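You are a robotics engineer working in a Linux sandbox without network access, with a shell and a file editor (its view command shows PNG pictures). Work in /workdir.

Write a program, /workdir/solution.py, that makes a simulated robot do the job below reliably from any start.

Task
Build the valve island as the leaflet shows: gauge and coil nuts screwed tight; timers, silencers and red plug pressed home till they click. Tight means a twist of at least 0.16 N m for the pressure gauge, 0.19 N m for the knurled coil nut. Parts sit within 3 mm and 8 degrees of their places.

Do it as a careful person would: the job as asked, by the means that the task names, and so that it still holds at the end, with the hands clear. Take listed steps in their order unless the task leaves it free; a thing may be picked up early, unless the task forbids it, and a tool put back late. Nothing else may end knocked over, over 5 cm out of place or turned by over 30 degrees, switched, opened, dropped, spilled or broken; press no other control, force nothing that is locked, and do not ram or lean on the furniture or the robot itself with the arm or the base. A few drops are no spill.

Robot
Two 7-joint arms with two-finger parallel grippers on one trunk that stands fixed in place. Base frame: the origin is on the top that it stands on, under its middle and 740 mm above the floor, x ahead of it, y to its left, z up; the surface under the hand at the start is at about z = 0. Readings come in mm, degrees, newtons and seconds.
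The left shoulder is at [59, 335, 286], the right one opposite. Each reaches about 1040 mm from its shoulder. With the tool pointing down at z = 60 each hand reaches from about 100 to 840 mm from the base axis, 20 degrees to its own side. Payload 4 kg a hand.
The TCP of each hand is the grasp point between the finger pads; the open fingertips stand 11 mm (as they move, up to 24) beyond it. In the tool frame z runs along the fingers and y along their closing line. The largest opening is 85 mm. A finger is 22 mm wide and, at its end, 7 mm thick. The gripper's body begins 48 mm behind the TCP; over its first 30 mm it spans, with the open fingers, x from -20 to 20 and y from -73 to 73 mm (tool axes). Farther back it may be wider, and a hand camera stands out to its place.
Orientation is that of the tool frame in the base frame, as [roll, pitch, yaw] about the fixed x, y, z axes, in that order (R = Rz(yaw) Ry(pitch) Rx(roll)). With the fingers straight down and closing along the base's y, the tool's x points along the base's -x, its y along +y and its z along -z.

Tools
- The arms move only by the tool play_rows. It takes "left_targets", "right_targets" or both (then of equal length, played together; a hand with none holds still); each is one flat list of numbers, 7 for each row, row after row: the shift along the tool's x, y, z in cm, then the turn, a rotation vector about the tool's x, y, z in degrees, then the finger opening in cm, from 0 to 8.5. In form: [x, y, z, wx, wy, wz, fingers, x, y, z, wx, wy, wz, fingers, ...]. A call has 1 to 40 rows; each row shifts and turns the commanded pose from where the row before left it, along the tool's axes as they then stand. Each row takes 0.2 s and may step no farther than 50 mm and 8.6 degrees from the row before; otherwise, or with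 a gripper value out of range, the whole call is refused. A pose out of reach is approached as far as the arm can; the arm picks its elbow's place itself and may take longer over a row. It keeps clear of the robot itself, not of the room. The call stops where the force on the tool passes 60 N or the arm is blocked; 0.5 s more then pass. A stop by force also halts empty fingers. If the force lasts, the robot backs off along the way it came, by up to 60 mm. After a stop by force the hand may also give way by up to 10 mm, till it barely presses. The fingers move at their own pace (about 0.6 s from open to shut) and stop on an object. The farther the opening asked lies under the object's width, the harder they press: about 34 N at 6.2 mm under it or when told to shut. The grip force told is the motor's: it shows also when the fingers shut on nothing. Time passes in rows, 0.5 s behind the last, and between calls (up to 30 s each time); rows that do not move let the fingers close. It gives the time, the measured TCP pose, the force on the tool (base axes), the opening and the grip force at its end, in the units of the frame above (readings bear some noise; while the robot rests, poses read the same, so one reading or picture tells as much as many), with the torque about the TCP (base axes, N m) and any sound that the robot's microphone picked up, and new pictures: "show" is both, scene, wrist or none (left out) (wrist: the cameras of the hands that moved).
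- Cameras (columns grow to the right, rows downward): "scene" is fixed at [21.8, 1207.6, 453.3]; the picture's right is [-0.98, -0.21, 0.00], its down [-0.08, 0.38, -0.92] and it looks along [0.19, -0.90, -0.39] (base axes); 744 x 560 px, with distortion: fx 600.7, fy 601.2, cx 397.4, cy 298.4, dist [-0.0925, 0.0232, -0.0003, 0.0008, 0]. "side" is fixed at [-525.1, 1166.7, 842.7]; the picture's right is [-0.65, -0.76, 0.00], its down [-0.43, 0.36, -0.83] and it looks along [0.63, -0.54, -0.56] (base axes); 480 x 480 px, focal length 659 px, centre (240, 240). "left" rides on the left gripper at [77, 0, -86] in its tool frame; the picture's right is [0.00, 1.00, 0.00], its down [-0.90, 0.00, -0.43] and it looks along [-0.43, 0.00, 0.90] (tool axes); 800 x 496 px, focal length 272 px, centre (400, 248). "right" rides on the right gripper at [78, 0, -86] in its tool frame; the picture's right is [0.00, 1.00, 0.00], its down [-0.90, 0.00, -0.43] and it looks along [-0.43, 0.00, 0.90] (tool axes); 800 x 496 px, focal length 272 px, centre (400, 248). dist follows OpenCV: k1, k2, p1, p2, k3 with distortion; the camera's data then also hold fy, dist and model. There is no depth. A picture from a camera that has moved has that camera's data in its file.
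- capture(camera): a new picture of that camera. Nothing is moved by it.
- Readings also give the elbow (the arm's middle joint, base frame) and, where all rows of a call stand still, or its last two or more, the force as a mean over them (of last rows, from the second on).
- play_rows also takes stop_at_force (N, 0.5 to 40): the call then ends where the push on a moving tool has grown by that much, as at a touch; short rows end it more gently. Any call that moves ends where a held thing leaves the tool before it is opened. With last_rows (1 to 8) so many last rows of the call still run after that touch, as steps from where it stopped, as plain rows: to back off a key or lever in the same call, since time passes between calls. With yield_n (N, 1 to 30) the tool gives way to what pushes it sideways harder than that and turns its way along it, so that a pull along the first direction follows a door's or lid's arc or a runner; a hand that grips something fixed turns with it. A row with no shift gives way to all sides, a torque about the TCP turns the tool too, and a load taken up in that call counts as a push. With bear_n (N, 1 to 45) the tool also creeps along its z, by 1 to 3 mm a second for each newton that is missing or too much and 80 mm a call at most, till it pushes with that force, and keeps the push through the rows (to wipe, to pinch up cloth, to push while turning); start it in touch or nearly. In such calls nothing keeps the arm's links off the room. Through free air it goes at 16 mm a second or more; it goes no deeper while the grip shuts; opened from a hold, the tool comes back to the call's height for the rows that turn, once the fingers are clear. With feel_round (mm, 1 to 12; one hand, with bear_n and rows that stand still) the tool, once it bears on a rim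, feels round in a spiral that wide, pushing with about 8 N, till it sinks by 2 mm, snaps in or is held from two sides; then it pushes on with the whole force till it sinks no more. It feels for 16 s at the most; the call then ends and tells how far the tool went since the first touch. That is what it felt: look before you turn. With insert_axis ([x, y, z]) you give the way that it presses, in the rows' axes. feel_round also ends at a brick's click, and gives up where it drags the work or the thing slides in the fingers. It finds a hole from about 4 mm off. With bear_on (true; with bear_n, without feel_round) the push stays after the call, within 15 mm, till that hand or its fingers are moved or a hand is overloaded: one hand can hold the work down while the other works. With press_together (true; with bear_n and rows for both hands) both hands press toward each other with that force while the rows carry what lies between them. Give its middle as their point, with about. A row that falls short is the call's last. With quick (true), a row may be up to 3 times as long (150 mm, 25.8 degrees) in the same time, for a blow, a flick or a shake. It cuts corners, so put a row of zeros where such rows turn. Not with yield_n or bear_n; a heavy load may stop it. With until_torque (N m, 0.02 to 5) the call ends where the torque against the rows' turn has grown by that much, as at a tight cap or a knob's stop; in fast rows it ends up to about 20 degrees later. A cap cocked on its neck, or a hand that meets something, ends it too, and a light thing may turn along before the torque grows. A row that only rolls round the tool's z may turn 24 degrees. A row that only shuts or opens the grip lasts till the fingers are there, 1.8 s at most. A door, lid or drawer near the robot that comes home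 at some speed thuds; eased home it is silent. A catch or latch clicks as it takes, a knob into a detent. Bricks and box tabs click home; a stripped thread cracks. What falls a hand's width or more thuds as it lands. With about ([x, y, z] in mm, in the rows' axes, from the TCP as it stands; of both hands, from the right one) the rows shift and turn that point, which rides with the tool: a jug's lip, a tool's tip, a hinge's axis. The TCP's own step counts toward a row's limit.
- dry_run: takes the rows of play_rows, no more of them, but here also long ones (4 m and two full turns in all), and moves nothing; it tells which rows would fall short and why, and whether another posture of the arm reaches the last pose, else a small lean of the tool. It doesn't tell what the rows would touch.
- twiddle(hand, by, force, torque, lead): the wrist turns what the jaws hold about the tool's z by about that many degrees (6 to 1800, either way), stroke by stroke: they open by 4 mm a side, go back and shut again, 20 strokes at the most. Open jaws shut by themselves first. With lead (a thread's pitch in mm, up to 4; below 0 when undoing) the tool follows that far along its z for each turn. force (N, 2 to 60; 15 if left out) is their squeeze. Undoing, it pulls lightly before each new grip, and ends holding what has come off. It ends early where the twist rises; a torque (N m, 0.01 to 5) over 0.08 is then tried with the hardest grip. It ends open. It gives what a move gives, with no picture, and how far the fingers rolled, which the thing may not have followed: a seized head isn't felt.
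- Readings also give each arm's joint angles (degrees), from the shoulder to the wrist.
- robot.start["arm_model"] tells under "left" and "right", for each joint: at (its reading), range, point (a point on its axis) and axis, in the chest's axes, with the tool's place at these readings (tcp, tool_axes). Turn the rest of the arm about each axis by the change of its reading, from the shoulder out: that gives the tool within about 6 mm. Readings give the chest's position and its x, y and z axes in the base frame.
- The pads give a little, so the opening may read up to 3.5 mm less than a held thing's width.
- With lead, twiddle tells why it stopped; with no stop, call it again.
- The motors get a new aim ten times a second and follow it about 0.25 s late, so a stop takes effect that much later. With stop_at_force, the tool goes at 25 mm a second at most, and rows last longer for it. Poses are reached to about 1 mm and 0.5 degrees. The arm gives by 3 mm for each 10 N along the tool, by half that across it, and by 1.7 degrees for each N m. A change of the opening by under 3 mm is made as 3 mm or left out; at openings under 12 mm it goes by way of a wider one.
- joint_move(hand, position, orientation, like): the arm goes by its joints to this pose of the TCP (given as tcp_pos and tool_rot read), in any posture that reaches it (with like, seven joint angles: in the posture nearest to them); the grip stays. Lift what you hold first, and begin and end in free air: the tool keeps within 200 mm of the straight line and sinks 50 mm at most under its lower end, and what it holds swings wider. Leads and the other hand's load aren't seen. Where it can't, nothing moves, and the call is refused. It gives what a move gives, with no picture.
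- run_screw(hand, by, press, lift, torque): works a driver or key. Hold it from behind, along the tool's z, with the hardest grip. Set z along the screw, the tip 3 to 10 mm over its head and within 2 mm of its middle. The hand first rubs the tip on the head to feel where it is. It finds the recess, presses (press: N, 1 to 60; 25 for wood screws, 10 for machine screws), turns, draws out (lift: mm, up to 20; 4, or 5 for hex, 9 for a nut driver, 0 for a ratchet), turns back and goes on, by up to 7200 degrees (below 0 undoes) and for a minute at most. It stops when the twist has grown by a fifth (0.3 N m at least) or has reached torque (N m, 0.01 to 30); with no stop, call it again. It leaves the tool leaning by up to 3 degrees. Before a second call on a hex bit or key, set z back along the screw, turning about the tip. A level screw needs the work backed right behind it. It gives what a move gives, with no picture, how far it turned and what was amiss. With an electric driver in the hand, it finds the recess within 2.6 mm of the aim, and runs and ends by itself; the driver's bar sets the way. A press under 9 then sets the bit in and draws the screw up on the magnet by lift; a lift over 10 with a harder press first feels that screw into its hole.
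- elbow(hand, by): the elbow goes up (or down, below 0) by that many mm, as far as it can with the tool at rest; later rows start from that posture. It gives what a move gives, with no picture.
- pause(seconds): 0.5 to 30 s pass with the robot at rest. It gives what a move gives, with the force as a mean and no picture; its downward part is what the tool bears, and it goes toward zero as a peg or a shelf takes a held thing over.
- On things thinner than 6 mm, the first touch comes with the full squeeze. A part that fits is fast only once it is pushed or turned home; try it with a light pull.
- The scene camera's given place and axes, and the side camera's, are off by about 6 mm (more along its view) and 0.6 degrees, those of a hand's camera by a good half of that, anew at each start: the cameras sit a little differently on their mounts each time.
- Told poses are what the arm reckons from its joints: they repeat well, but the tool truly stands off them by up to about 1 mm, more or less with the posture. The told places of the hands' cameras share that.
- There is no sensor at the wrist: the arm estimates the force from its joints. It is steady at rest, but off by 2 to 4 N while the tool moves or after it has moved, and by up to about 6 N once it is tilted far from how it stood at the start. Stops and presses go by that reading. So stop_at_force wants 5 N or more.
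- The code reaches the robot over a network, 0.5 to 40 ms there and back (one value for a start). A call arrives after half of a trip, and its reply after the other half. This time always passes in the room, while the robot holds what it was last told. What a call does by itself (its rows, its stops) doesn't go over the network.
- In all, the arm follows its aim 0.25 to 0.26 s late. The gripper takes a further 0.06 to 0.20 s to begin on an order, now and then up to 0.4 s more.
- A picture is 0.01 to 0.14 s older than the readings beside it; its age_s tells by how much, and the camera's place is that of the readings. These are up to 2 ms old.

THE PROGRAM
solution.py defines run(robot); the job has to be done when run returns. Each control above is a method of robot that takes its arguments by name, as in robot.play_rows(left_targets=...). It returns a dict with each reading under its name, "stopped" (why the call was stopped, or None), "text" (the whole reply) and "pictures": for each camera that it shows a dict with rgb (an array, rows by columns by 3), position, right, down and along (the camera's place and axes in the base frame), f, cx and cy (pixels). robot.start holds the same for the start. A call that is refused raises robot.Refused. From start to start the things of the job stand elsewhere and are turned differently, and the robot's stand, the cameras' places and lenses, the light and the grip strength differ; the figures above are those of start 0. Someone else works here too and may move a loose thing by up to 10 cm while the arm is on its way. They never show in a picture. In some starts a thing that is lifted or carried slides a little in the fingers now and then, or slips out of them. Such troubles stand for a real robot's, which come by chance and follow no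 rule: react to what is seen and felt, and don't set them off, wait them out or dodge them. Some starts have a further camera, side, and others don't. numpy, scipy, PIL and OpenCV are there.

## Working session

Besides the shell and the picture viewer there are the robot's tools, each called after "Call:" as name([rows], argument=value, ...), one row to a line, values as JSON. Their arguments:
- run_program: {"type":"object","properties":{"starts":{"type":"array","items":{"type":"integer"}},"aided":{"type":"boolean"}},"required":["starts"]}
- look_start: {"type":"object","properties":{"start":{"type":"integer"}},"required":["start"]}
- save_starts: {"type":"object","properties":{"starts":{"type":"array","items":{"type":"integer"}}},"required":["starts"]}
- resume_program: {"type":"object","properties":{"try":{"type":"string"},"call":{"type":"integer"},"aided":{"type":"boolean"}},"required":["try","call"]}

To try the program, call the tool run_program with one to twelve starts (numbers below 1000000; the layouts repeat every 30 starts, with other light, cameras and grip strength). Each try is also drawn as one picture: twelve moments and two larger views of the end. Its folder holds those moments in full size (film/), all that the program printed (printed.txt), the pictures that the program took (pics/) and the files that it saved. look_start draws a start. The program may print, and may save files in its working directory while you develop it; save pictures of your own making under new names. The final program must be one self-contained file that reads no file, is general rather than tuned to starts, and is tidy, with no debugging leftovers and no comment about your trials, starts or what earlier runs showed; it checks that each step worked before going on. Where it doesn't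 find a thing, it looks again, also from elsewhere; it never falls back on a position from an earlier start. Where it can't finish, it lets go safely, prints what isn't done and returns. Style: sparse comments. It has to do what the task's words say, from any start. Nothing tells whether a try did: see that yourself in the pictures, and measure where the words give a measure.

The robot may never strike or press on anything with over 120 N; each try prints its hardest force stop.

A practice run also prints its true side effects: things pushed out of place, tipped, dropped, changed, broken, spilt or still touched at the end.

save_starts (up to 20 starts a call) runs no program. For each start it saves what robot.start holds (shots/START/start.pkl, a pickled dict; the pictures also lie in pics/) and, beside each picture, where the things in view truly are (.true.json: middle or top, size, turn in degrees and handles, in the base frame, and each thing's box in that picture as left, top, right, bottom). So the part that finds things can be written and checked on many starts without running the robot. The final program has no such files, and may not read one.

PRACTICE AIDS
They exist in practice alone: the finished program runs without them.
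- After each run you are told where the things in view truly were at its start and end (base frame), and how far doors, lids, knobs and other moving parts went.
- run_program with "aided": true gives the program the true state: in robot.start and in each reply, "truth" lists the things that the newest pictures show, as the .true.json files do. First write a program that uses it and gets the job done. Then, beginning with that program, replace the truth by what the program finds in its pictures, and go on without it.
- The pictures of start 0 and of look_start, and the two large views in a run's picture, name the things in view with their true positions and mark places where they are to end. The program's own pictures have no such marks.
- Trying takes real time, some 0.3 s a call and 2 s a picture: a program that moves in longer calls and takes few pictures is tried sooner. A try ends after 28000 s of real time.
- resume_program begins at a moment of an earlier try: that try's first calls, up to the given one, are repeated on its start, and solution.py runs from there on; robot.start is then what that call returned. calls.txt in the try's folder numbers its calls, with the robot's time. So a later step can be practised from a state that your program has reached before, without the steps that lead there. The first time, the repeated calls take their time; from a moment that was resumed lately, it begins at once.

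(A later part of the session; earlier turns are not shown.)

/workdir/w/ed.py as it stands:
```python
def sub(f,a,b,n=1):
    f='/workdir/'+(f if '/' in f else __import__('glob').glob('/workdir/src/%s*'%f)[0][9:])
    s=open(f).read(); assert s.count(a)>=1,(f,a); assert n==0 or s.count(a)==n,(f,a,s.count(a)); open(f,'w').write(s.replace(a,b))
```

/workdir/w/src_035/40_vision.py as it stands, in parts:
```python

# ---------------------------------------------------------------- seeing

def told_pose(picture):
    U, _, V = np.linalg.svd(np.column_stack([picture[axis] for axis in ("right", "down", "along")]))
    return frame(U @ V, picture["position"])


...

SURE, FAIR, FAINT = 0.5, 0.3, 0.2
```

```bash
cd /workdir && cat src/60_plan.py; cat build.py
```

```text
# ---------------------------------------------------------------- choosing grasps

Grip = namedtuple("Grip", "cost arm part tool width play fitting push", defaults=[None])
TILTS = 0, -8, 8, -15, 15, -22, 22, -30, 30, -43, 43


def effort(arm, tools, widths, relief, play=10):
    """The cost of gripping or letting go at these poses; NEVER or more where that can't be done."""
    widths = np.broadcast_to(widths, tools.shape[:-2])
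    cost = arm.toll + (lean(tools) / 20) ** 2 + NEVER * ((lean(tools) > 68) | (abs(tools[..., 2, 1]) > 0.2))
    good = cost < NEVER
    cost[good] += np.maximum(arm.strain(tools[good]), arm.strain(shifted(tools[good], 90 * Z)))
    for width in np.unique(widths):
        good = (cost < NEVER) & (widths == width)
        cost[good] += np.sqrt(relief.overlaps(tools[good], hand(width + play, width).cloud)) @ (NEVER, 45, 3, 0.6)
    return cost


def pinches(part):
    """Any ways to get hold of a part by two opposite spots, if only at an end or a corner: poses, widths and costs."""
    points, found = apply(part.pose, part.body.skin(part.body.radius / 16)[0]), []
    axis = next(axis for axis in part.pose[:3, 2::-1].T if abs(axis[2]) < 0.7)
    spots = grid(np.linspace(-1, 1, 49) * (part.body.radius + 6), np.arange(2, points[:, 2].max() - 4, part.body.radius / 5))
    turns = np.arange(0, 180, 15) if part.kind.round and abs(part.pose[2, 2]) > 0.7 else np.array([-7, 0, 7, 83, 90, 97])
    for level, tilt, roll in product(rot(Z, turns) @ unit(axis * [1, 1, 0]), TILTS, (0, -11, 11)):
        sideways = np.cross(level, Z)
        R = rot(level, tilt) @ np.column_stack([-sideways, level, -Z]) @ rot(X, roll)
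        local = points @ R
        tips = (part.middle * [1, 1, 0] + np.outer(spots[:, 0], sideways) + np.outer(spots[:, 1] + 11 * abs(R[2, 0]), Z)) @ R
        depth = np.minimum(11 - abs(local[:, 0] - tips[:, :1]), tips[:, 2:] - local[:, 2])
        contacts, holds = [], []
        for side in (1, -1):
            reach = np.where(depth > -1.5, side * local[:, 1], -np.inf)
            touching = (reach > reach.max(1, keepdims=True) - 0.25) & (depth > 0)
            contacts.append(touching @ local / np.maximum(touching.sum(1, keepdims=True), 1))
            holds.append((depth * touching).max(1))
        span, hold = contacts[0] - contacts[1], np.minimum(*holds)
        skew = length(span[:, ::2]) / np.maximum(span[:, 1], 1)
        tips[:, 1] = (contacts[0] + contacts[1])[:, 1] / 2
        for i in np.nonzero((hold > 2.5) & (skew < 0.25) & (span[:, 1] > 5) & (span[:, 1] < 75))[0]:
            width = round(span[i, 1])
            tool = frame(R, R @ (tips[i] - fingertip(width) * Z))
            cost = 40 * skew[i] + 15 * ramp(hold[i], 6.5, 2.5) + abs(roll) / 3 + length((contacts[0][i] - part.middle @ R)[::2]) / 5
            found += [(tool @ frame(rot(Z, flip)), width, cost + 15 * (width < 10)) for flip in (0, 180)]
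    return [np.array(column) for column in zip(*found)]


def touches(point):
    """Poses that put the shut fingertips down on a point."""
    turns = np.array([rot(Z, turn) @ rot(Y, tilt) @ DOWN for turn, tilt in product(range(0, 360, 15), (0, -10, 10, -20, 20))])
    tips = fingertip(0) * Z - 9 * np.sign(turns[:, 2:, 0].round(2)) * X
    return frame(turns, point - np.einsum("nij,nj->ni", turns, tips))


def hemmed_in(part, arms, things, coming):
    """Whether it will be much harder to get hold of a part once some more things stand there."""
    tools, widths, cost = pinches(part)
    others = [thing for thing in things if thing is not part]
    now, later = (min((effort(arm, tools, widths, relief, 5) + cost).min() for arm in arms)
                  for relief in (Relief(others), Relief(others + coming)))
    note("hemmed", part.kind.name, part.middle, now, later)
    return min(now, 200) + 12 < later


def spread_out(points, count):
    """The numbers of some points that lie far from each other."""
    chosen = [length(points - points.mean(0)).argmax()]
    while len(chosen) < min(count, len(points)):
        chosen.append(length(points[:, None] - points[chosen]).min(1).argmax())
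    return chosen


class Planner:
    """Finds the cheapest way of a part to a free seat: by way of the bench if it has to be turned or passed on."""
    DETOUR = 40.0

    def __init__(self, parts, seats, base, arms, things):
        self.parts, self.kind, self.seats, self.base, self.arms, self.things = parts, parts[0].kind, seats, base, arms, things
        self.relief = Relief([thing for thing in things if [thing] != parts])

    def tools(self, poses, grasps):
        return poses[:, None, None] @ self.kind.twins[:, None] @ grasps

    def seating(self, arm, grasps, widths):
        """Costs by seat, twin and grasp; a thread wants room for a first turn."""
        cost = effort(arm, self.tools(shifted(self.seats, self.kind.short * Z), grasps), widths, self.relief, self.kind.play)
        if self.kind.thread:
            cost = cost + np.mean([np.roll(cost, steps, 1) for steps in range(1, 9)], 0).clip(max=15)
        return cost

    @cached_property
    def spots(self):
        """Points of the bench that have room for the part."""
        spots = apply(self.base, grid(range(-200, 201, 25), range(-240, 141, 25), [0]))
        room = lifted(np.vstack([SIDES * r for r in np.linspace(0, self.kind.body.radius + 5, 5)]), 2)
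        spots = spots[(self.relief.overlaps(frame(p=spots), room)[:, -1] == 0) & (spots[:, 0] > 140)]
        return spots[spread_out(spots, 20)]

    @cached_property
    def stops(self):
        """Poses on the free spots in which the part may be put down."""
        rests = {0, 1, *(self.kind.resting(part.pose) for part in self.parts)}
        lies = self.kind.lies(self.kind.rests[sorted(rests)], 30)
        return np.concatenate([shifted(lies, spot) for spot in self.spots])

    def stopping(self, arm, grasps, widths, drop):
        """Costs by stop, twin and grasp, with the part so far above the bench."""
        return effort(arm, self.tools(shifted(self.stops, drop * Z), grasps), widths, self.relief) + 15 * drop

    @cached_property
    def direct(self):
        """For each arm and grasp: the cost of going straight to a seat."""
        kind = self.kind
        return {arm: self.seating(arm, kind.grasps, kind.widths).min((0, 1)) + NEVER * ~kind.fitting for arm in self.arms}

    @cached_property
    def detours(self):
        """With up to four stops: the cost from each stop on, and for each arm and grasp the whole cost."""
        there, above = ({arm: self.stopping(arm, self.kind.grasps, self.kind.widths, drop).min(1) for arm in self.arms} for drop in (0, 4))
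        onward = self.direct
        for _ in range(4):
            value = self.DETOUR + np.min([(there[arm] + onward[arm]).min(1) for arm in self.arms], 0)
            onward = {arm: np.minimum(self.direct[arm], (np.minimum(there[arm], above[arm]) + value[:, None]).min(0)) for arm in self.arms}
        return value, onward

    def shove(self, part, relief):
        """The best Grip that only pushes a part elsewhere, with the side of the shut fingers."""
        foot, radius, found = part.foot + 3 * Z, part.body.radius, []
        before = Relief(self.things)
        for way in lifted(SIDES[::2], 0):
            there, push = shifted(part.pose, [30 * way]), (radius + 28) * way
            grasps = self.tools(there, self.kind.grasps)
            then = min(400, *((effort(arm, grasps, self.kind.widths, relief) + self.detours[1][arm]).min() for arm in self.arms))
            then += np.sqrt(relief.overlaps(shifted(there, 2 * Z), part.body.cloud))[0] @ (8, 4, 2, 1)
            for aside, arm in product((0, -radius / 2, radius / 2), self.arms):
                tools = touches(foot - (radius + 16) * way + aside * np.cross(way, Z))
                cost = np.max([effort(arm, shifted(tools, share * push), 0, relief if share else before, 0) for share in (0, 0.5, 1)], 0)
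                found.append(Grip(cost.min() + 4 * self.DETOUR + then, arm, part, tools[cost.argmin()], 0, 0, False, push))
        return min(found, key=lambda grip: grip.cost)

    def pick(self, busy):
        """The best Grip to begin with."""
        kind, parts, best = self.kind, self.parts, []
        reliefs = [Relief([thing for thing in self.things if thing is not part]) for part in parts]

        def consider(options, play, onward):
            for part, relief in zip(parts, reliefs):
                tools, widths, cost, fitting = options(part)
                for arm in self.arms:
                    total = effort(arm, tools, widths, relief, play) + cost + onward[arm] + 0.4 * arm.way_to(tools) + 15 * (arm is not busy)
                    i = np.unravel_index(total.argmin(), total.shape)
                    best.append(Grip(total[i], arm, part, tools[i], widths[i[-1]], play, fitting[i[-1]]))
            return min(grip.cost for grip in best)

        def proper(part):
            return self.tools(part.pose[None], kind.grasps)[0], kind.widths, 0, kind.fitting

        def makeshift(part):
            tools, widths, cost = pinches(part)
            onward = self.detours[0][kind.resting(self.stops) == kind.resting(part.pose)].min()
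            return tools, widths, cost + onward, np.zeros(len(tools), bool)

        if consider(proper, 10, self.direct) > self.DETOUR and consider(proper, 10, self.detours[1]) > 2 * self.DETOUR:
            if consider(makeshift, 5, dict.fromkeys(self.arms, 10)) > 5 * self.DETOUR:
                best += map(self.shove, parts, reliefs)
        grip = min(best, key=lambda grip: grip.cost)
        note("pick", grip.arm.side, kind.name, grip.part.middle, "cost", grip.cost, grip.tool, grip.arm.joints(grip.tool).round(), grip.push, grip.width, grip.play)
        if grip.cost >= NEVER:
            raise Setback(f"there is no way to take the {kind.name} where it lies")
        return grip

    def put(self, arm, to_seat):
        """The pose to bring the held part to, and whether that is a seat."""
        grasp = arm.grasp[None]
        poses = self.seats
        cost = self.seating(arm, grasp, arm.width)[..., 0] + NEVER * (not to_seat)
        if cost.min() > self.DETOUR:
            poses = np.concatenate([poses, self.stops])
            there = np.min([self.stopping(arm, grasp, arm.width, drop)[..., 0] for drop in (0, 4, 12)], 0)
            cost = np.vstack([cost, there + self.detours[0][:, None].clip(max=NEVER / 2)])
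        if cost.min() >= NEVER:  # Held so badly that it can only be laid down as it hangs.
            hanging = frame(rot(Z, np.arange(0, 360, 30)) @ DOWN, (arm.cloud[:, 2].max() + 2) * Z) @ inv(arm.grasp)
            poses = np.concatenate([self.seats, *[shifted(hanging, spot) for spot in self.spots]])
            cost = effort(arm, self.tools(poses, grasp), arm.width, self.relief)[..., 0]
            cost[:len(self.seats)] = cost[:, 1:] = NEVER
        tools = self.tools(poses, grasp)[:, :, 0]
        place, twin = np.unravel_index((cost + 0.4 * arm.way_to(tools)).argmin(), cost.shape)
        note("put", place < len(self.seats), poses[place], "cost", cost[place, twin], tools[place, twin], arm.joints(tools[place, twin]).round())
        if cost[place, twin] >= NEVER:
            raise Setback(f"there is no place to put the {self.kind.name}")
        return poses[place] @ self.kind.twins[twin], place < len(self.seats)
import sys,glob,re
src=''.join(open(f).read() for f in sorted(glob.glob('/workdir/src/*.py')))
if sys.argv[1]=='final':
    src=''.join(l for l in src.splitlines(True) if not l.lstrip().startswith('note('))
else:
    src+=open('/workdir/w/devtail.py').read()
    for extra in sys.argv[2:]: src+='\n'+(open(extra).read() if extra.endswith('.py') else extra)+'\n'
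compile(src,'solution.py','exec');open('/workdir/solution.py','w').write(src);print(len(src.splitlines()),'lines')
```

```bash
cd /workdir && python - <<'E'
exec(open('w/ed.py').read())
sub('40',"\n\nSURE, FAIR, FAINT = 0.5, 0.3, 0.2\n","")
sub('40',"# ---------------------------------------------------------------- seeing\n\n","# ---------------------------------------------------------------- seeing\n\nSURE, FAIR, FAINT = 0.5, 0.3, 0.2\n\n\n")
E
tail -5 src/40_vision.py; head -12 src/40_vision.py; python build.py final && python -m pyflakes solution.py 2>&1 | head; grep -n "note\|truth\|__import__\|open(" solution.py; cp -r src w/src_036; awk '{ if (length($0)>140) c++ } END {print c}' solution.py
```

```text
    """Another fit, for a part that may lean on something."""
    middle, axis = apply(pose, kind.body.middle), pose[:3, 1]
    poses = turned(pose, axis, np.arange(-25, 26, 12.5), middle)
    pose, score = best_pose(kind, poses, grid([-3, 0, 3], [-3, 0, 3], [0, 3, 6, 9]), views, things, (3, 3, 3, 6, 6, 6), tries=2)
    return pose, 0.9 * score


# ---------------------------------------------------------------- seeing

SURE, FAIR, FAINT = 0.5, 0.3, 0.2


def told_pose(picture):
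    U, _, V = np.linalg.svd(np.column_stack([picture[axis] for axis in ("right", "down", "along")]))
    return frame(U @ V, picture["position"])


1651 lines
python3.13: No module named pyflakes
1
```

Call:
run_program(starts=[100,101,102,103,104,105,106,107,108,109,110,111], aided=false)

```text
start 100: the program ran to its end; ended at 941 s after 411 calls; force stops 0; side effects: none; picture: runs/036_start100/film.png
truly, at the start (base frame, mm): black solenoid coil middle [403.0, 621.0, 18.0], turned -4.0 degrees; black solenoid coil middle [466.0, 586.0, 18.0], turned -20.0 degrees; black solenoid coil middle [456.0, 498.0, 18.0], turned 3.0 degrees; bronze silencer middle [235.0, 779.0, 8.0], turned 1.0 degrees; bronze silencer middle [153.0, 595.0, 8.0], turned 72.0 degrees; red blanking plug middle [446.0, 715.0, 7.0], turned -40.0 degrees; pressure gauge middle [164.0, 746.0, 19.0], turned -178.0 degrees; knurled coil nut middle [93.0, 427.0, 7.0], turned -62.0 degrees; yellow cycle timer middle [290.0, 394.0, 15.0], turned 9.0 degrees; knurled coil nut middle [288.0, 325.0, 7.0], turned -155.0 degrees; yellow cycle timer middle [384.0, 484.0, 15.0], turned 163.0 degrees; knurled coil nut middle [372.0, 374.0, 7.0], turned 77.0 degrees; yellow cycle timer middle [153.0, 665.0, 15.0], turned 106.0 degrees; large red gauge cup middle [392.0, 116.0, 38.0], turned -90.0 degrees; grey console deck middle [393.0, -40.0, 5.0], turned -90.0 degrees; leaflet middle [614.0, -40.0, 133.0], turned -90.0 degrees
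truly, at the end (base frame, mm): black solenoid coil middle [286.0, 621.0, 50.0], turned -90.0 degrees; black solenoid coil middle [286.0, 565.0, 50.0], turned -90.0 degrees; black solenoid coil middle [287.0, 509.0, 50.0], turned -90.0 degrees; bronze silencer middle [217.0, 492.0, 46.0], turned -74.0 degrees; bronze silencer middle [217.0, 638.0, 46.0], turned 122.0 degrees; red blanking plug middle [217.0, 595.0, 37.0], turned 171.0 degrees; pressure gauge middle [217.0, 545.0, 45.0], turned 137.0 degrees; knurled coil nut middle [302.0, 565.0, 75.0], turned -72.0 degrees; yellow cycle timer middle [270.0, 565.0, 67.0], turned 90.0 degrees; knurled coil nut middle [302.0, 621.0, 75.0], turned -119.0 degrees; yellow cycle timer middle [271.0, 509.0, 67.0], turned 90.0 degrees; knurled coil nut middle [302.0, 509.0, 75.0], turned -177.0 degrees; yellow cycle timer middle [270.0, 621.0, 67.0], turned 90.0 degrees; leaflet middle [453.0, -725.0, 133.0], turned -90.0 degrees; clamp sleeve middle [314.0, -285.0, 30.0], turned -90.0 degrees
Trying again: the silencer doesn't find its way in.

start 101: the program ran to its end; ended at 866 s after 393 calls; force stops 0; side effects: none; picture: runs/036_start101/film.png
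truly, at the start (base frame, mm): black solenoid coil middle [437.0, 696.0, 18.0], turned 13.0 degrees; black solenoid coil middle [172.0, 375.0, 18.0], turned -52.0 degrees; black solenoid coil middle [336.0, 373.0, 18.0], turned -105.0 degrees; bronze silencer middle [143.0, 685.0, 8.0], turned 87.0 degrees; bronze silencer middle [426.0, 807.0, 8.0], turned 31.0 degrees; red blanking plug middle [175.0, 627.0, 7.0], turned 36.0 degrees; pressure gauge middle [317.0, 796.0, 19.0], turned -165.0 degrees; knurled coil nut middle [463.0, 422.0, 7.0], turned 56.0 degrees; yellow cycle timer middle [142.0, 550.0, 15.0], turned 73.0 degrees; knurled coil nut middle [248.0, 325.0, 7.0], turned 96.0 degrees; yellow cycle timer middle [372.0, 486.0, 15.0], turned 51.0 degrees; knurled coil nut middle [361.0, 554.0, 7.0], turned 135.0 degrees; yellow cycle timer middle [278.0, 275.0, 15.0], turned 41.0 degrees; large red gauge cup middle [392.0, 116.0, 38.0], turned -90.0 degrees; brass anvil middle [331.0, 165.0, 8.0], turned -90.0 degrees; datum ball middle [392.0, 188.0, 22.0], turned 180.0 degrees
truly, at the end (base frame, mm): black solenoid coil middle [286.0, 621.0, 50.0], turned -90.0 degrees; black solenoid coil middle [286.0, 565.0, 50.0], turned -90.0 degrees; black solenoid coil middle [287.0, 509.0, 50.0], turned -90.0 degrees; bronze silencer middle [217.0, 638.0, 46.0], turned 135.0 degrees; bronze silencer middle [217.0, 492.0, 46.0], turned -46.0 degrees; red blanking plug middle [217.0, 595.0, 37.0], turned -167.0 degrees; pressure gauge middle [217.0, 545.0, 45.0], turned 0.0 degrees; knurled coil nut middle [302.0, 621.0, 75.0], turned 31.0 degrees; yellow cycle timer middle [270.0, 621.0, 67.0], turned 90.0 degrees; knurled coil nut middle [302.0, 565.0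, 75.0], turned -111.0 degrees; yellow cycle timer middle [271.0, 509.0, 67.0], turned 90.0 degrees; knurled coil nut middle [302.0, 509.0, 75.0], turned 141.0 degrees; yellow cycle timer middle [270.0, 565.0, 67.0], turned 90.0 degrees; leaflet middle [453.0, -725.0, 133.0], turned -90.0 degrees; clamp sleeve middle [314.0, -285.0, 30.0], turned -90.0 degrees

start 102: the program ran to its end; ended at 1189 s after 533 calls; force stops 0; side effects: none; picture: runs/036_start102/film.png
truly, at the start (base frame, mm): black solenoid coil middle [33.0, 604.0, 18.0], turned -74.0 degrees; black solenoid coil middle [350.0, 488.0, 18.0], turned -75.0 degrees; black solenoid coil middle [48.0, 488.0, 18.0], turned -149.0 degrees; bronze silencer middle [184.0, 395.0, 8.0], turned 140.0 degrees; bronze silencer middle [420.0, 470.0, 8.0], turned 79.0 degrees; red blanking plug middle [129.0, 669.0, 7.0], turned -108.0 degrees; pressure gauge middle [371.0, 602.0, 19.0], turned 89.0 degrees; knurled coil nut middle [348.0, 367.0, 7.0], turned 144.0 degrees; yellow cycle timer middle [227.0, 331.0, 15.0], turned -99.0 degrees; knurled coil nut middle [149.0, 328.0, 7.0], turned -101.0 degrees; yellow cycle timer middle [410.0, 362.0, 15.0], turned -74.0 degrees; knurled coil nut middle [5.0, 240.0, 7.0], turned 106.0 degrees; yellow cycle timer middle [399.0, 554.0, 15.0], turned 31.0 degrees; large red gauge cup middle [342.0, 66.0, 38.0], turned -90.0 degrees; datum ball middle [342.0, 138.0, 22.0], turned 180.0 degrees; brass anvil middle [281.0, 115.0, 8.0], turned -90.0 degrees
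truly, at the end (base frame, mm): black solenoid coil middle [236.0, 459.0, 50.0], turned -90.0 degrees; black solenoid coil middle [236.0, 571.0, 50.0], turned -90.0 degrees; black solenoid coil middle [237.0, 515.0, 50.0], turned -90.0 degrees; bronze silencer middle [167.0, 442.0, 46.0], turned 135.0 degrees; bronze silencer middle [167.0, 588.0, 46.0], turned -177.0 degrees; red blanking plug middle [167.0, 545.0, 37.0], turned -168.0 degrees; pressure gauge middle [167.0, 495.0, 45.0], turned 116.0 degrees; knurled coil nut middle [252.0, 571.0, 75.0], turned 179.0 degrees; yellow cycle timer middle [220.0, 459.0, 67.0], turned -90.0 degrees; knurled coil nut middle [252.0, 459.0, 75.0], turned -37.0 degrees; yellow cycle timer middle [220.0, 515.0, 67.0], turned -89.0 degrees; knurled coil nut middle [252.0, 515.0, 75.0], turned 63.0 degrees; yellow cycle timer middle [220.0, 571.0, 67.0], turned 90.0 degrees; clamp sleeve middle [264.0, -335.0, 30.0], turned -90.0 degrees; leaflet middle [403.0, -775.0, 133.0], turned -90.0 degrees; blue clamp finger middle [342.0, -329.0, 5.0], turned -90.0 degrees
Trying again: the pressure gauge slipped out of the fingers.
Trying again: the coil slipped out of the fingers.
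Trying again: the right hand didn't get to its place.
Trying again: the silencer slipped out of the fingers.

start 103: the program ran to its end; ended at 1092 s after 430 calls; force stops 0; side effects: none; picture: runs/036_start103/film.png
truly, at the start (base frame, mm): black solenoid coil middle [393.0, 192.0, 18.0], turned 11.0 degrees; black solenoid coil middle [241.0, -12.0, 18.0], turned -147.0 degrees; black solenoid coil middle [408.0, 390.0, 18.0], turned 28.0 degrees; bronze silencer middle [169.0, 340.0, 8.0], turned -41.0 degrees; bronze silencer middle [138.0, 302.0, 8.0], turned 86.0 degrees; red blanking plug middle [174.0, 94.0, 7.0], turned 175.0 degrees; pressure gauge middle [119.0, 119.0, 19.0], turned -48.0 degrees; knurled coil nut middle [84.0, 200.0, 7.0], turned 93.0 degrees; yellow cycle timer middle [288.0, 112.0, 15.0], turned 63.0 degrees; knurled coil nut middle [398.0, 111.0, 7.0], turned -55.0 degrees; yellow cycle timer middle [395.0, 5.0, 15.0], turned 67.0 degrees; knurled coil nut middle [287.0, 252.0, 7.0], turned 156.0 degrees; yellow cycle timer middle [57.0, 90.0, 15.0], turned -80.0 degrees; leaflet middle [564.0, 215.0, 133.0], turned -90.0 degrees; brass thumb nut middle [342.0, -100.0, 7.0], turned 180.0 degrees; brass anvil middle [281.0, -115.0, 8.0], turned -90.0 degrees
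truly, at the end (base frame, mm): black solenoid coil middle [236.0, 159.0, 50.0], turned -90.0 degrees; black solenoid coil middle [236.0, 271.0, 50.0], turned -90.0 degrees; black solenoid coil middle [236.0, 215.0, 50.0], turned -90.0 degrees; bronze silencer middle [167.0, 288.0, 46.0], turned 31.0 degrees; bronze silencer middle [167.0, 142.0, 46.0], turned -74.0 degrees; red blanking plug middle [167.0, 245.0, 37.0], turned -131.0 degrees; pressure gauge middle [167.0, 195.0, 45.0], turned -33.0 degrees; knurled coil nut middle [252.0, 159.0, 75.0], turned -147.0 degrees; yellow cycle timer middle [220.0, 271.0, 67.0], turned 91.0 degrees; knurled coil nut middle [252.0, 215.0, 75.0], turned -41.0 degrees; yellow cycle timer middle [220.0, 159.0, 67.0], turned 90.0 degrees; knurled coil nut middle [252.0, 271.0, 75.0], turned 82.0 degrees; yellow cycle timer middle [220.0, 215.0, 67.0], turned -90.0 degrees; small green gauge cup middle [342.0, -546.0, 38.0], turned -90.0 degrees; clamp sleeve middle [264.0, -580.0, 30.0], turned -90.0 degrees; leaflet middle [564.0, -390.0, 133.0], turned -90.0 degrees
Trying again: the right hand didn't get to its place.

start 104: the program ran to its end; ended at 1150 s after 500 calls; force stops 0; side effects: none; picture: runs/036_start104/film.png
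truly, at the start (base frame, mm): black solenoid coil middle [140.0, 694.0, 18.0], turned -138.0 degrees; black solenoid coil middle [413.0, 518.0, 18.0], turned 65.0 degrees; black solenoid coil middle [282.0, 356.0, 18.0], turned 2.0 degrees; bronze silencer middle [225.0, 798.0, 8.0], turned 175.0 degrees; bronze silencer middle [164.0, 551.0, 8.0], turned 159.0 degrees; red blanking plug middle [338.0, 624.0, 7.0], turned -146.0 degrees; pressure gauge middle [409.0, 692.0, 20.0], turned 180.0 degrees; knurled coil nut middle [358.0, 449.0, 7.0], turned -57.0 degrees; yellow cycle timer middle [194.0, 383.0, 15.0], turned 112.0 degrees; knurled coil nut middle [216.0, 287.0, 7.0], turned -119.0 degrees; yellow cycle timer middle [116.0, 462.0, 15.0], turned -155.0 degrees; knurled coil nut middle [267.0, 265.0, 7.0], turned 29.0 degrees; yellow cycle timer middle [477.0, 585.0, 15.0], turned 145.0 degrees; large red gauge cup middle [392.0, 116.0, 38.0], turned -90.0 degrees; grey console deck middle [393.0, -40.0, 5.0], turned -90.0 degrees; blue riser middle [270.0, 160.0, 32.0], turned -90.0 degrees
truly, at the end (base frame, mm): black solenoid coil middle [287.0, 621.0, 50.0], turned -90.0 degrees; black solenoid coil middle [287.0, 509.0, 50.0], turned -91.0 degrees; black solenoid coil middle [286.0, 565.0, 50.0], turned -90.0 degrees; bronze silencer middle [217.0, 492.0, 46.0], turned -62.0 degrees; bronze silencer middle [217.0, 638.0, 46.0], turned 105.0 degrees; red blanking plug middle [217.0, 595.0, 37.0], turned 151.0 degrees; pressure gauge middle [217.0, 545.0, 45.0], turned -161.0 degrees; knurled coil nut middle [302.0, 565.0, 75.0], turned 54.0 degrees; yellow cycle timer middle [271.0, 621.0, 67.0], turned -90.0 degrees; knurled coil nut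 middle [302.0, 621.0, 75.0], turned -128.0 degrees; yellow cycle timer middle [270.0, 565.0, 67.0], turned 90.0 degrees; knurled coil nut middle [302.0, 509.0, 75.0], turned -57.0 degrees; yellow cycle timer middle [271.0, 509.0, 67.0], turned 90.0 degrees; leaflet middle [453.0, -725.0, 133.0], turned -90.0 degrees; clamp sleeve middle [314.0, -285.0, 30.0], turned -90.0 degrees
Trying again: the pressure gauge doesn't find its way in.
Trying again: the coil nut slipped out of the fingers.
Trying again: the silencer doesn't find its way in.
Trying again: the silencer doesn't look the same twice.

start 105: the program ran to its end; ended at 954 s after 453 calls; force stops 0; side effects: none; picture: runs/036_start105/film.png
truly, at the start (base frame, mm): black solenoid coil middle [378.0, 560.0, 18.0], turned 5.0 degrees; black solenoid coil middle [336.0, 381.0, 18.0], turned 95.0 degrees; black solenoid coil middle [415.0, 685.0, 18.0], turned -2.0 degrees; bronze silencer middle [251.0, 658.0, 8.0], turned 168.0 degrees; bronze silencer middle [315.0, 585.0, 8.0], turned -128.0 degrees; red blanking plug middle [329.0, 742.0, 7.0], turned 145.0 degrees; pressure gauge middle [108.0, 740.0, 19.0], turned -116.0 degrees; knurled coil nut middle [131.0, 549.0, 7.0], turned 168.0 degrees; yellow cycle timer middle [266.0, 369.0, 15.0], turned -82.0 degrees; knurled coil nut middle [400.0, 327.0, 7.0], turned 148.0 degrees; yellow cycle timer middle [290.0, 453.0, 15.0], turned -105.0 degrees; knurled coil nut middle [169.0, 284.0, 7.0], turned 97.0 degrees; yellow cycle timer middle [311.0, 293.0, 15.0], turned -141.0 degrees; large red gauge cup middle [342.0, 66.0, 38.0], turned -90.0 degrees; leaflet middle [564.0, -90.0, 133.0], turned -90.0 degrees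; datum ball middle [342.0, 138.0, 22.0], turned 180.0 degrees
truly, at the end (base frame, mm): black solenoid coil middle [237.0, 571.0, 50.0], turned -90.0 degrees; black solenoid coil middle [236.0, 515.0, 50.0], turned -90.0 degrees; black solenoid coil middle [236.0, 459.0, 50.0], turned -90.0 degrees; bronze silencer middle [167.0, 442.0, 46.0], turned -31.0 degrees; bronze silencer middle [167.0, 588.0, 46.0], turned -161.0 degrees; red blanking plug middle [167.0, 545.0, 37.0], turned -81.0 degrees; pressure gauge middle [167.0, 495.0, 45.0], turned -123.0 degrees; knurled coil nut middle [252.0, 515.0, 75.0], turned -43.0 degrees; yellow cycle timer middle [220.0, 459.0, 67.0], turned -90.0 degrees; knurled coil nut middle [252.0, 571.0, 75.0], turned 73.0 degrees; yellow cycle timer middle [220.0, 515.0, 67.0], turned -90.0 degrees; knurled coil nut middle [252.0, 459.0, 75.0], turned -174.0 degrees; yellow cycle timer middle [221.0, 571.0, 67.0], turned 89.0 degrees; clamp sleeve middle [264.0, -335.0, 30.0], turned -90.0 degrees; leaflet middle [403.0, -775.0, 133.0], turned -90.0 degrees; blue clamp finger middle [342.0, -329.0, 5.0], turned -90.0 degrees
Trying again: the pressure gauge isn't between the fingers.

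start 106: the program ran to its end; ended at 885 s after 386 calls; force stops 0; side effects: none; picture: runs/036_start106/film.png
truly, at the start (base frame, mm): black solenoid coil middle [388.0, 591.0, 18.0], turned -77.0 degrees; black solenoid coil middle [381.0, 336.0, 18.0], turned 57.0 degrees; black solenoid coil middle [354.0, 471.0, 18.0], turned -93.0 degrees; bronze silencer middle [176.0, 690.0, 8.0], turned 4.0 degrees; bronze silencer middle [344.0, 640.0, 8.0], turned 55.0 degrees; red blanking plug middle [266.0, 408.0, 7.0], turned -175.0 degrees; pressure gauge middle [97.0, 545.0, 19.0], turned 177.0 degrees; knurled coil nut middle [149.0, 568.0, 7.0], turned -68.0 degrees; yellow cycle timer middle [424.0, 536.0, 15.0], turned -150.0 degrees; knurled coil nut middle [164.0, 477.0, 7.0], turned -135.0 degrees; yellow cycle timer middle [144.0, 381.0, 15.0], turned 75.0 degrees; knurled coil nut middle [221.0, 312.0, 7.0], turned 116.0 degrees; yellow cycle timer middle [283.0, 366.0, 15.0], turned 66.0 degrees; large red gauge cup middle [392.0, 116.0, 38.0], turned -90.0 degrees; grey console deck middle [393.0, -40.0, 5.0], turned -90.0 degrees; leaflet middle [614.0, -40.0, 133.0], turned -90.0 degrees
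truly, at the end (base frame, mm): black solenoid coil middle [286.0, 565.0, 50.0], turned -89.0 degrees; black solenoid coil middle [287.0, 621.0, 50.0], turned -90.0 degrees; black solenoid coil middle [286.0, 509.0, 50.0], turned -89.0 degrees; bronze silencer middle [217.0, 492.0, 46.0], turned -45.0 degrees; bronze silencer middle [217.0, 638.0, 46.0], turned 128.0 degrees; red blanking plug middle [217.0, 595.0, 37.0], turned 163.0 degrees; pressure gauge middle [217.0, 545.0, 45.0], turned -138.0 degrees; knurled coil nut middle [302.0, 565.0, 75.0], turned 173.0 degrees; yellow cycle timer middle [271.0, 621.0, 67.0], turned -90.0 degrees; knurled coil nut middle [302.0, 509.0, 75.0], turned -58.0 degrees; yellow cycle timer middle [270.0, 509.0, 67.0], turned 90.0 degrees; knurled coil nut middle [302.0, 621.0, 75.0], turned 131.0 degrees; yellow cycle timer middle [270.0, 565.0, 67.0], turned -90.0 degrees; leaflet middle [453.0, -725.0, 133.0], turned -90.0 degrees; clamp sleeve middle [314.0, -285.0, 30.0], turned -90.0 degrees

start 107: the program ran to its end; ended at 1400 s after 539 calls; force stops 0; side effects: none; picture: runs/036_start107/film.png
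truly, at the start (base frame, mm): black solenoid coil middle [311.0, 306.0, 18.0], turned 9.0 degrees; black solenoid coil middle [402.0, 218.0, 18.0], turned -101.0 degrees; black solenoid coil middle [246.0, 15.0, 18.0], turned 126.0 degrees; bronze silencer middle [117.0, 138.0, 8.0], turned -157.0 degrees; bronze silencer middle [124.0, 440.0, 8.0], turned 177.0 degrees; red blanking plug middle [279.0, 435.0, 7.0], turned 100.0 degrees; pressure gauge middle [175.0, 446.0, 20.0], turned 180.0 degrees; knurled coil nut middle [407.0, 11.0, 7.0], turned -25.0 degrees; yellow cycle timer middle [292.0, 136.0, 15.0], turned 132.0 degrees; knurled coil nut middle [281.0, -65.0, 7.0], turned -81.0 degrees; yellow cycle timer middle [236.0, 328.0, 15.0], turned -1.0 degrees; knurled coil nut middle [288.0, 200.0, 7.0], turned 139.0 degrees; yellow cycle timer middle [193.0, -48.0, 15.0], turned 15.0 degrees; brass thumb nut middle [342.0, -100.0, 7.0], turned 180.0 degrees; leaflet middle [564.0, 215.0, 133.0], turned -90.0 degrees; brass anvil middle [281.0, -115.0, 8.0], turned -90.0 degrees
truly, at the end (base frame, mm): black solenoid coil middle [236.0, 159.0, 50.0], turned -89.0 degrees; black solenoid coil middle [236.0, 215.0, 50.0], turned -90.0 degrees; black solenoid coil middle [236.0, 271.0, 50.0], turned -90.0 degrees; bronze silencer middle [167.0, 142.0, 46.0], turned -134.0 degrees; bronze silencer middle [167.0, 288.0, 46.0], turned 24.0 degrees; red blanking plug middle [167.0, 245.0, 37.0], turned -113.0 degrees; pressure gauge middle [167.0, 195.0, 45.0], turned -101.0 degrees; knurled coil nut middle [252.0, 159.0, 75.0], turned -52.0 degrees; yellow cycle timer middle [220.0, 215.0, 68.0], turned 90.0 degrees; knurled coil nut middle [252.0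, 215.0, 75.0], turned 125.0 degrees; yellow cycle timer middle [220.0, 159.0, 67.0], turned -90.0 degrees; knurled coil nut middle [252.0, 271.0, 75.0], turned 66.0 degrees; yellow cycle timer middle [220.0, 271.0, 67.0], turned 90.0 degrees; small green gauge cup middle [342.0, -546.0, 38.0], turned -90.0 degrees; clamp sleeve middle [264.0, -580.0, 30.0], turned -90.0 degrees; leaflet middle [564.0, -390.0, 133.0], turned -90.0 degrees
Trying again: the right hand didn't get to its place.
Trying again: there is no way to take the coil where it lies.
Trying again: there is no way to take the coil where it lies.
Trying again: there is no way to take the coil where it lies.
Trying again: the right hand didn't get to its place.
Trying again: the right hand didn't get to its place.
Trying again: the coil isn't where it was seen.
Trying again: the coil nut isn't between the fingers.

start 108: the program ran to its end; ended at 989 s after 444 calls; force stops 0; side effects: none; picture: runs/036_start108/film.png
truly, at the start (base frame, mm): black solenoid coil middle [431.0, 597.0, 18.0], turned 88.0 degrees; black solenoid coil middle [384.0, 538.0, 18.0], turned 102.0 degrees; black solenoid coil middle [401.0, 457.0, 18.0], turned 105.0 degrees; bronze silencer middle [477.0, 671.0, 8.0], turned -149.0 degrees; bronze silencer middle [345.0, 704.0, 8.0], turned -150.0 degrees; red blanking plug middle [141.0, 727.0, 7.0], turned 123.0 degrees; pressure gauge middle [121.0, 626.0, 19.0], turned -23.0 degrees; knurled coil nut middle [166.0, 567.0, 7.0], turned -5.0 degrees; yellow cycle timer middle [215.0, 407.0, 15.0], turned 109.0 degrees; knurled coil nut middle [274.0, 394.0, 7.0], turned 159.0 degrees; yellow cycle timer middle [276.0, 324.0, 15.0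], turned -50.0 degrees; knurled coil nut middle [181.0, 473.0, 7.0], turned -81.0 degrees; yellow cycle timer middle [114.0, 250.0, 15.0], turned -9.0 degrees; large red gauge cup middle [392.0, 116.0, 38.0], turned -90.0 degrees; leaflet middle [614.0, -40.0, 133.0], turned -90.0 degrees; datum ball middle [392.0, 188.0, 22.0], turned 180.0 degrees
truly, at the end (base frame, mm): black solenoid coil middle [287.0, 509.0, 50.0], turned -90.0 degrees; black solenoid coil middle [287.0, 621.0, 50.0], turned -90.0 degrees; black solenoid coil middle [287.0, 565.0, 50.0], turned -90.0 degrees; bronze silencer middle [217.0, 638.0, 46.0], turned 146.0 degrees; bronze silencer middle [217.0, 492.0, 46.0], turned -75.0 degrees; red blanking plug middle [217.0, 595.0, 37.0], turned -171.0 degrees; pressure gauge middle [217.0, 545.0, 45.0], turned 66.0 degrees; knurled coil nut middle [302.0, 621.0, 75.0], turned -134.0 degrees; yellow cycle timer middle [271.0, 565.0, 67.0], turned -90.0 degrees; knurled coil nut middle [302.0, 509.0, 75.0], turned 134.0 degrees; yellow cycle timer middle [271.0, 621.0, 67.0], turned 90.0 degrees; knurled coil nut middle [302.0, 565.0, 75.0], turned 163.0 degrees; yellow cycle timer middle [271.0, 509.0, 67.0], turned -90.0 degrees; leaflet middle [453.0, -725.0, 133.0], turned -90.0 degrees; clamp sleeve middle [314.0, -285.0, 30.0], turned -90.0 degrees

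start 109: the program ran to its end; ended at 1024 s after 420 calls; force stops 0; side effects: none; picture: runs/036_start109/film.png
truly, at the start (base frame, mm): black solenoid coil middle [368.0, 82.0, 18.0], turned -119.0 degrees; black solenoid coil middle [465.0, 379.0, 18.0], turned -111.0 degrees; black solenoid coil middle [414.0, -36.0, 18.0], turned -147.0 degrees; bronze silencer middle [424.0, 254.0, 8.0], turned 149.0 degrees; bronze silencer middle [411.0, 305.0, 8.0], turned 156.0 degrees; red blanking plug middle [337.0, 289.0, 7.0], turned -62.0 degrees; pressure gauge middle [382.0, 174.0, 19.0], turned -162.0 degrees; knurled coil nut middle [194.0, -104.0, 7.0], turned 40.0 degrees; yellow cycle timer middle [170.0, -4.0, 15.0], turned 8.0 degrees; knurled coil nut middle [452.0, 84.0, 7.0], turned -169.0 degrees; yellow cycle timer middle [88.0, 241.0, 15.0], turned -12.0 degrees; knurled coil nut middle [484.0, 135.0, 7.0], turned 113.0 degrees; yellow cycle timer middle [142.0, 158.0, 15.0], turned -100.0 degrees; brass thumb nut middle [392.0, -150.0, 7.0], turned 180.0 degrees; brass anvil middle [331.0, -165.0, 8.0], turned -90.0 degrees; blue riser middle [270.0, -182.0, 32.0], turned -90.0 degrees
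truly, at the end (base frame, mm): black solenoid coil middle [286.0, 221.0, 50.0], turned -90.0 degrees; black solenoid coil middle [286.0, 165.0, 50.0], turned -90.0 degrees; black solenoid coil middle [286.0, 109.0, 50.0], turned -90.0 degrees; bronze silencer middle [217.0, 238.0, 46.0], turned -169.0 degrees; bronze silencer middle [217.0, 92.0, 46.0], turned -73.0 degrees; red blanking plug middle [217.0, 195.0, 37.0], turned 169.0 degrees; pressure gauge middle [217.0, 145.0, 45.0], turned -133.0 degrees; knurled coil nut middle [302.0, 109.0, 75.0], turned 86.0 degrees; yellow cycle timer middle [270.0, 109.0, 67.0], turned 90.0 degrees; knurled coil nut middle [302.0, 221.0, 75.0], turned -119.0 degrees; yellow cycle timer middle [270.0, 165.0, 67.0], turned -90.0 degrees; knurled coil nut middle [302.0, 165.0, 75.0], turned 105.0 degrees; yellow cycle timer middle [270.0, 221.0, 67.0], turned -90.0 degrees; small green gauge cup middle [392.0, -596.0, 38.0], turned -90.0 degrees; clamp sleeve middle [314.0, -630.0, 30.0], turned -90.0 degrees; grey console deck middle [393.0, -440.0, 5.0], turned -90.0 degrees

start 110: the program ran to its end; ended at 975 s after 432 calls; force stops 0; side effects: none; picture: runs/036_start110/film.png
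truly, at the start (base frame, mm): black solenoid coil middle [425.0, 659.0, 18.0], turned -127.0 degrees; black solenoid coil middle [367.0, 420.0, 18.0], turned -41.0 degrees; black solenoid coil middle [400.0, 527.0, 18.0], turned -75.0 degrees; bronze silencer middle [138.0, 650.0, 8.0], turned 134.0 degrees; bronze silencer middle [130.0, 442.0, 8.0], turned -90.0 degrees; red blanking plug middle [402.0, 593.0, 7.0], turned -35.0 degrees; pressure gauge middle [289.0, 796.0, 19.0], turned -43.0 degrees; knurled coil nut middle [126.0, 519.0, 7.0], turned 30.0 degrees; yellow cycle timer middle [301.0, 333.0, 15.0], turned 69.0 degrees; knurled coil nut middle [59.0, 563.0, 7.0], turned 166.0 degrees; yellow cycle timer middle [241.0, 388.0, 15.0], turned -47.0 degrees; knurled coil nut middle [449.0, 419.0, 7.0], turned -55.0 degrees; large red gauge cup middle [392.0, 116.0, 38.0], turned -90.0 degrees; grey console deck middle [393.0, -40.0, 5.0], turned -90.0 degrees; leaflet middle [614.0, -40.0, 133.0], turned -90.0 degrees; blue riser middle [270.0, 160.0, 32.0], turned -90.0 degrees
truly, at the end (base frame, mm): black solenoid coil middle [286.0, 565.0, 50.0], turned -91.0 degrees; black solenoid coil middle [287.0, 621.0, 50.0], turned -90.0 degrees; black solenoid coil middle [287.0, 509.0, 50.0], turned -90.0 degrees; bronze silencer middle [217.0, 638.0, 46.0], turned 139.0 degrees; bronze silencer middle [217.0, 492.0, 46.0], turned -5.0 degrees; red blanking plug middle [217.0, 595.0, 37.0], turned 158.0 degrees; pressure gauge middle [217.0, 545.0, 45.0], turned -103.0 degrees; knurled coil nut middle [302.0, 565.0, 75.0], turned 4.0 degrees; yellow cycle timer middle [270.0, 565.0, 67.0], turned -90.0 degrees; knurled coil nut middle [302.0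, 621.0, 75.0], turned -130.0 degrees; yellow cycle timer middle [271.0, 509.0, 67.0], turned -90.0 degrees; knurled coil nut middle [302.0, 509.0, 75.0], turned -66.0 degrees; yellow cycle timer middle [271.0, 621.0, 67.0], turned -90.0 degrees; leaflet middle [453.0, -725.0, 133.0], turned -90.0 degrees; clamp sleeve middle [314.0, -285.0, 30.0], turned -90.0 degrees
Trying again: the coil isn't where it was seen.
Trying again: the coil isn't where it was seen.

start 111: the program ran to its end; ended at 1125 s after 495 calls; force stops 0; side effects: none; picture: runs/036_start111/film.png
truly, at the start (base frame, mm): black solenoid coil middle [424.0, 648.0, 18.0], turned 151.0 degrees; black solenoid coil middle [52.0, 677.0, 18.0], turned 2.0 degrees; black solenoid coil middle [357.0, 536.0, 18.0], turned 141.0 degrees; bronze silencer middle [243.0, 812.0, 8.0], turned -21.0 degrees; bronze silencer middle [326.0, 405.0, 8.0], turned -3.0 degrees; red blanking plug middle [273.0, 678.0, 11.0], turned 13.0 degrees; pressure gauge middle [447.0, 563.0, 19.0], turned -110.0 degrees; knurled coil nut middle [200.0, 418.0, 7.0], turned -64.0 degrees; yellow cycle timer middle [97.0, 523.0, 15.0], turned 167.0 degrees; knurled coil nut middle [221.0, 302.0, 7.0], turned -91.0 degrees; yellow cycle timer middle [434.0, 449.0, 15.0], turned 46.0 degrees; knurled coil nut middle [282.0, 417.0, 7.0], turned -179.0 degrees; yellow cycle timer middle [427.0, 312.0, 15.0], turned 83.0 degrees; leaflet middle [599.0, 547.0, 133.0], turned -92.0 degrees; large red gauge cup middle [392.0, 116.0, 38.0], turned -90.0 degrees; grey console deck middle [393.0, -40.0, 5.0], turned -90.0 degrees
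truly, at the end (base frame, mm): black solenoid coil middle [286.0, 509.0, 50.0], turned -90.0 degrees; black solenoid coil middle [286.0, 621.0, 50.0], turned -90.0 degrees; black solenoid coil middle [286.0, 565.0, 50.0], turned -91.0 degrees; bronze silencer middle [217.0, 492.0, 46.0], turned -66.0 degrees; bronze silencer middle [217.0, 638.0, 46.0], turned -122.0 degrees; red blanking plug middle [217.0, 595.0, 37.0], turned -154.0 degrees; pressure gauge middle [217.0, 545.0, 45.0], turned -126.0 degrees; knurled coil nut middle [302.0, 509.0, 75.0], turned -15.0 degrees; yellow cycle timer middle [270.0, 621.0, 67.0], turned -90.0 degrees; knurled coil nut middle [302.0, 565.0, 75.0], turned -77.0 degrees; yellow cycle timer middle [270.0, 509.0, 67.0], turned 89.0 degrees; knurled coil nut middle [302.0, 621.0, 75.0], turned -130.0 degrees; yellow cycle timer middle [270.0, 565.0, 67.0], turned 89.0 degrees; leaflet middle [453.0, -725.0, 133.0], turned -90.0 degrees; clamp sleeve middle [314.0, -285.0, 30.0], turned -90.0 degrees
Trying again: the silencer didn't stay on its seat.
```

```bash
cd /workdir; cp solution.py w/final_036.py; ls runs/036_start107; head -5 runs/036_start107/calls.txt | cut -c1-250; for d in runs/036_start*; do echo $d $(grep -c -i "snap\|click" $d/calls.txt); done; grep -n -i "snap\|click" runs/036_start107/calls.txt | cut -c1-250
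```

```text
calls.txt
film
film.png
pics
printed.txt
solution.py
1 7.4 s play_rows
2 12.3 s play_rows
3 12.4 s capture
4 15.6 s play_rows
5 16.5 s elbow
runs/036_start100 0
runs/036_start101 0
runs/036_start102 0
runs/036_start103 0
runs/036_start104 0
runs/036_start105 0
runs/036_start106 0
runs/036_start107 0
runs/036_start108 0
runs/036_start109 0
runs/036_start110 0
runs/036_start111 0
```

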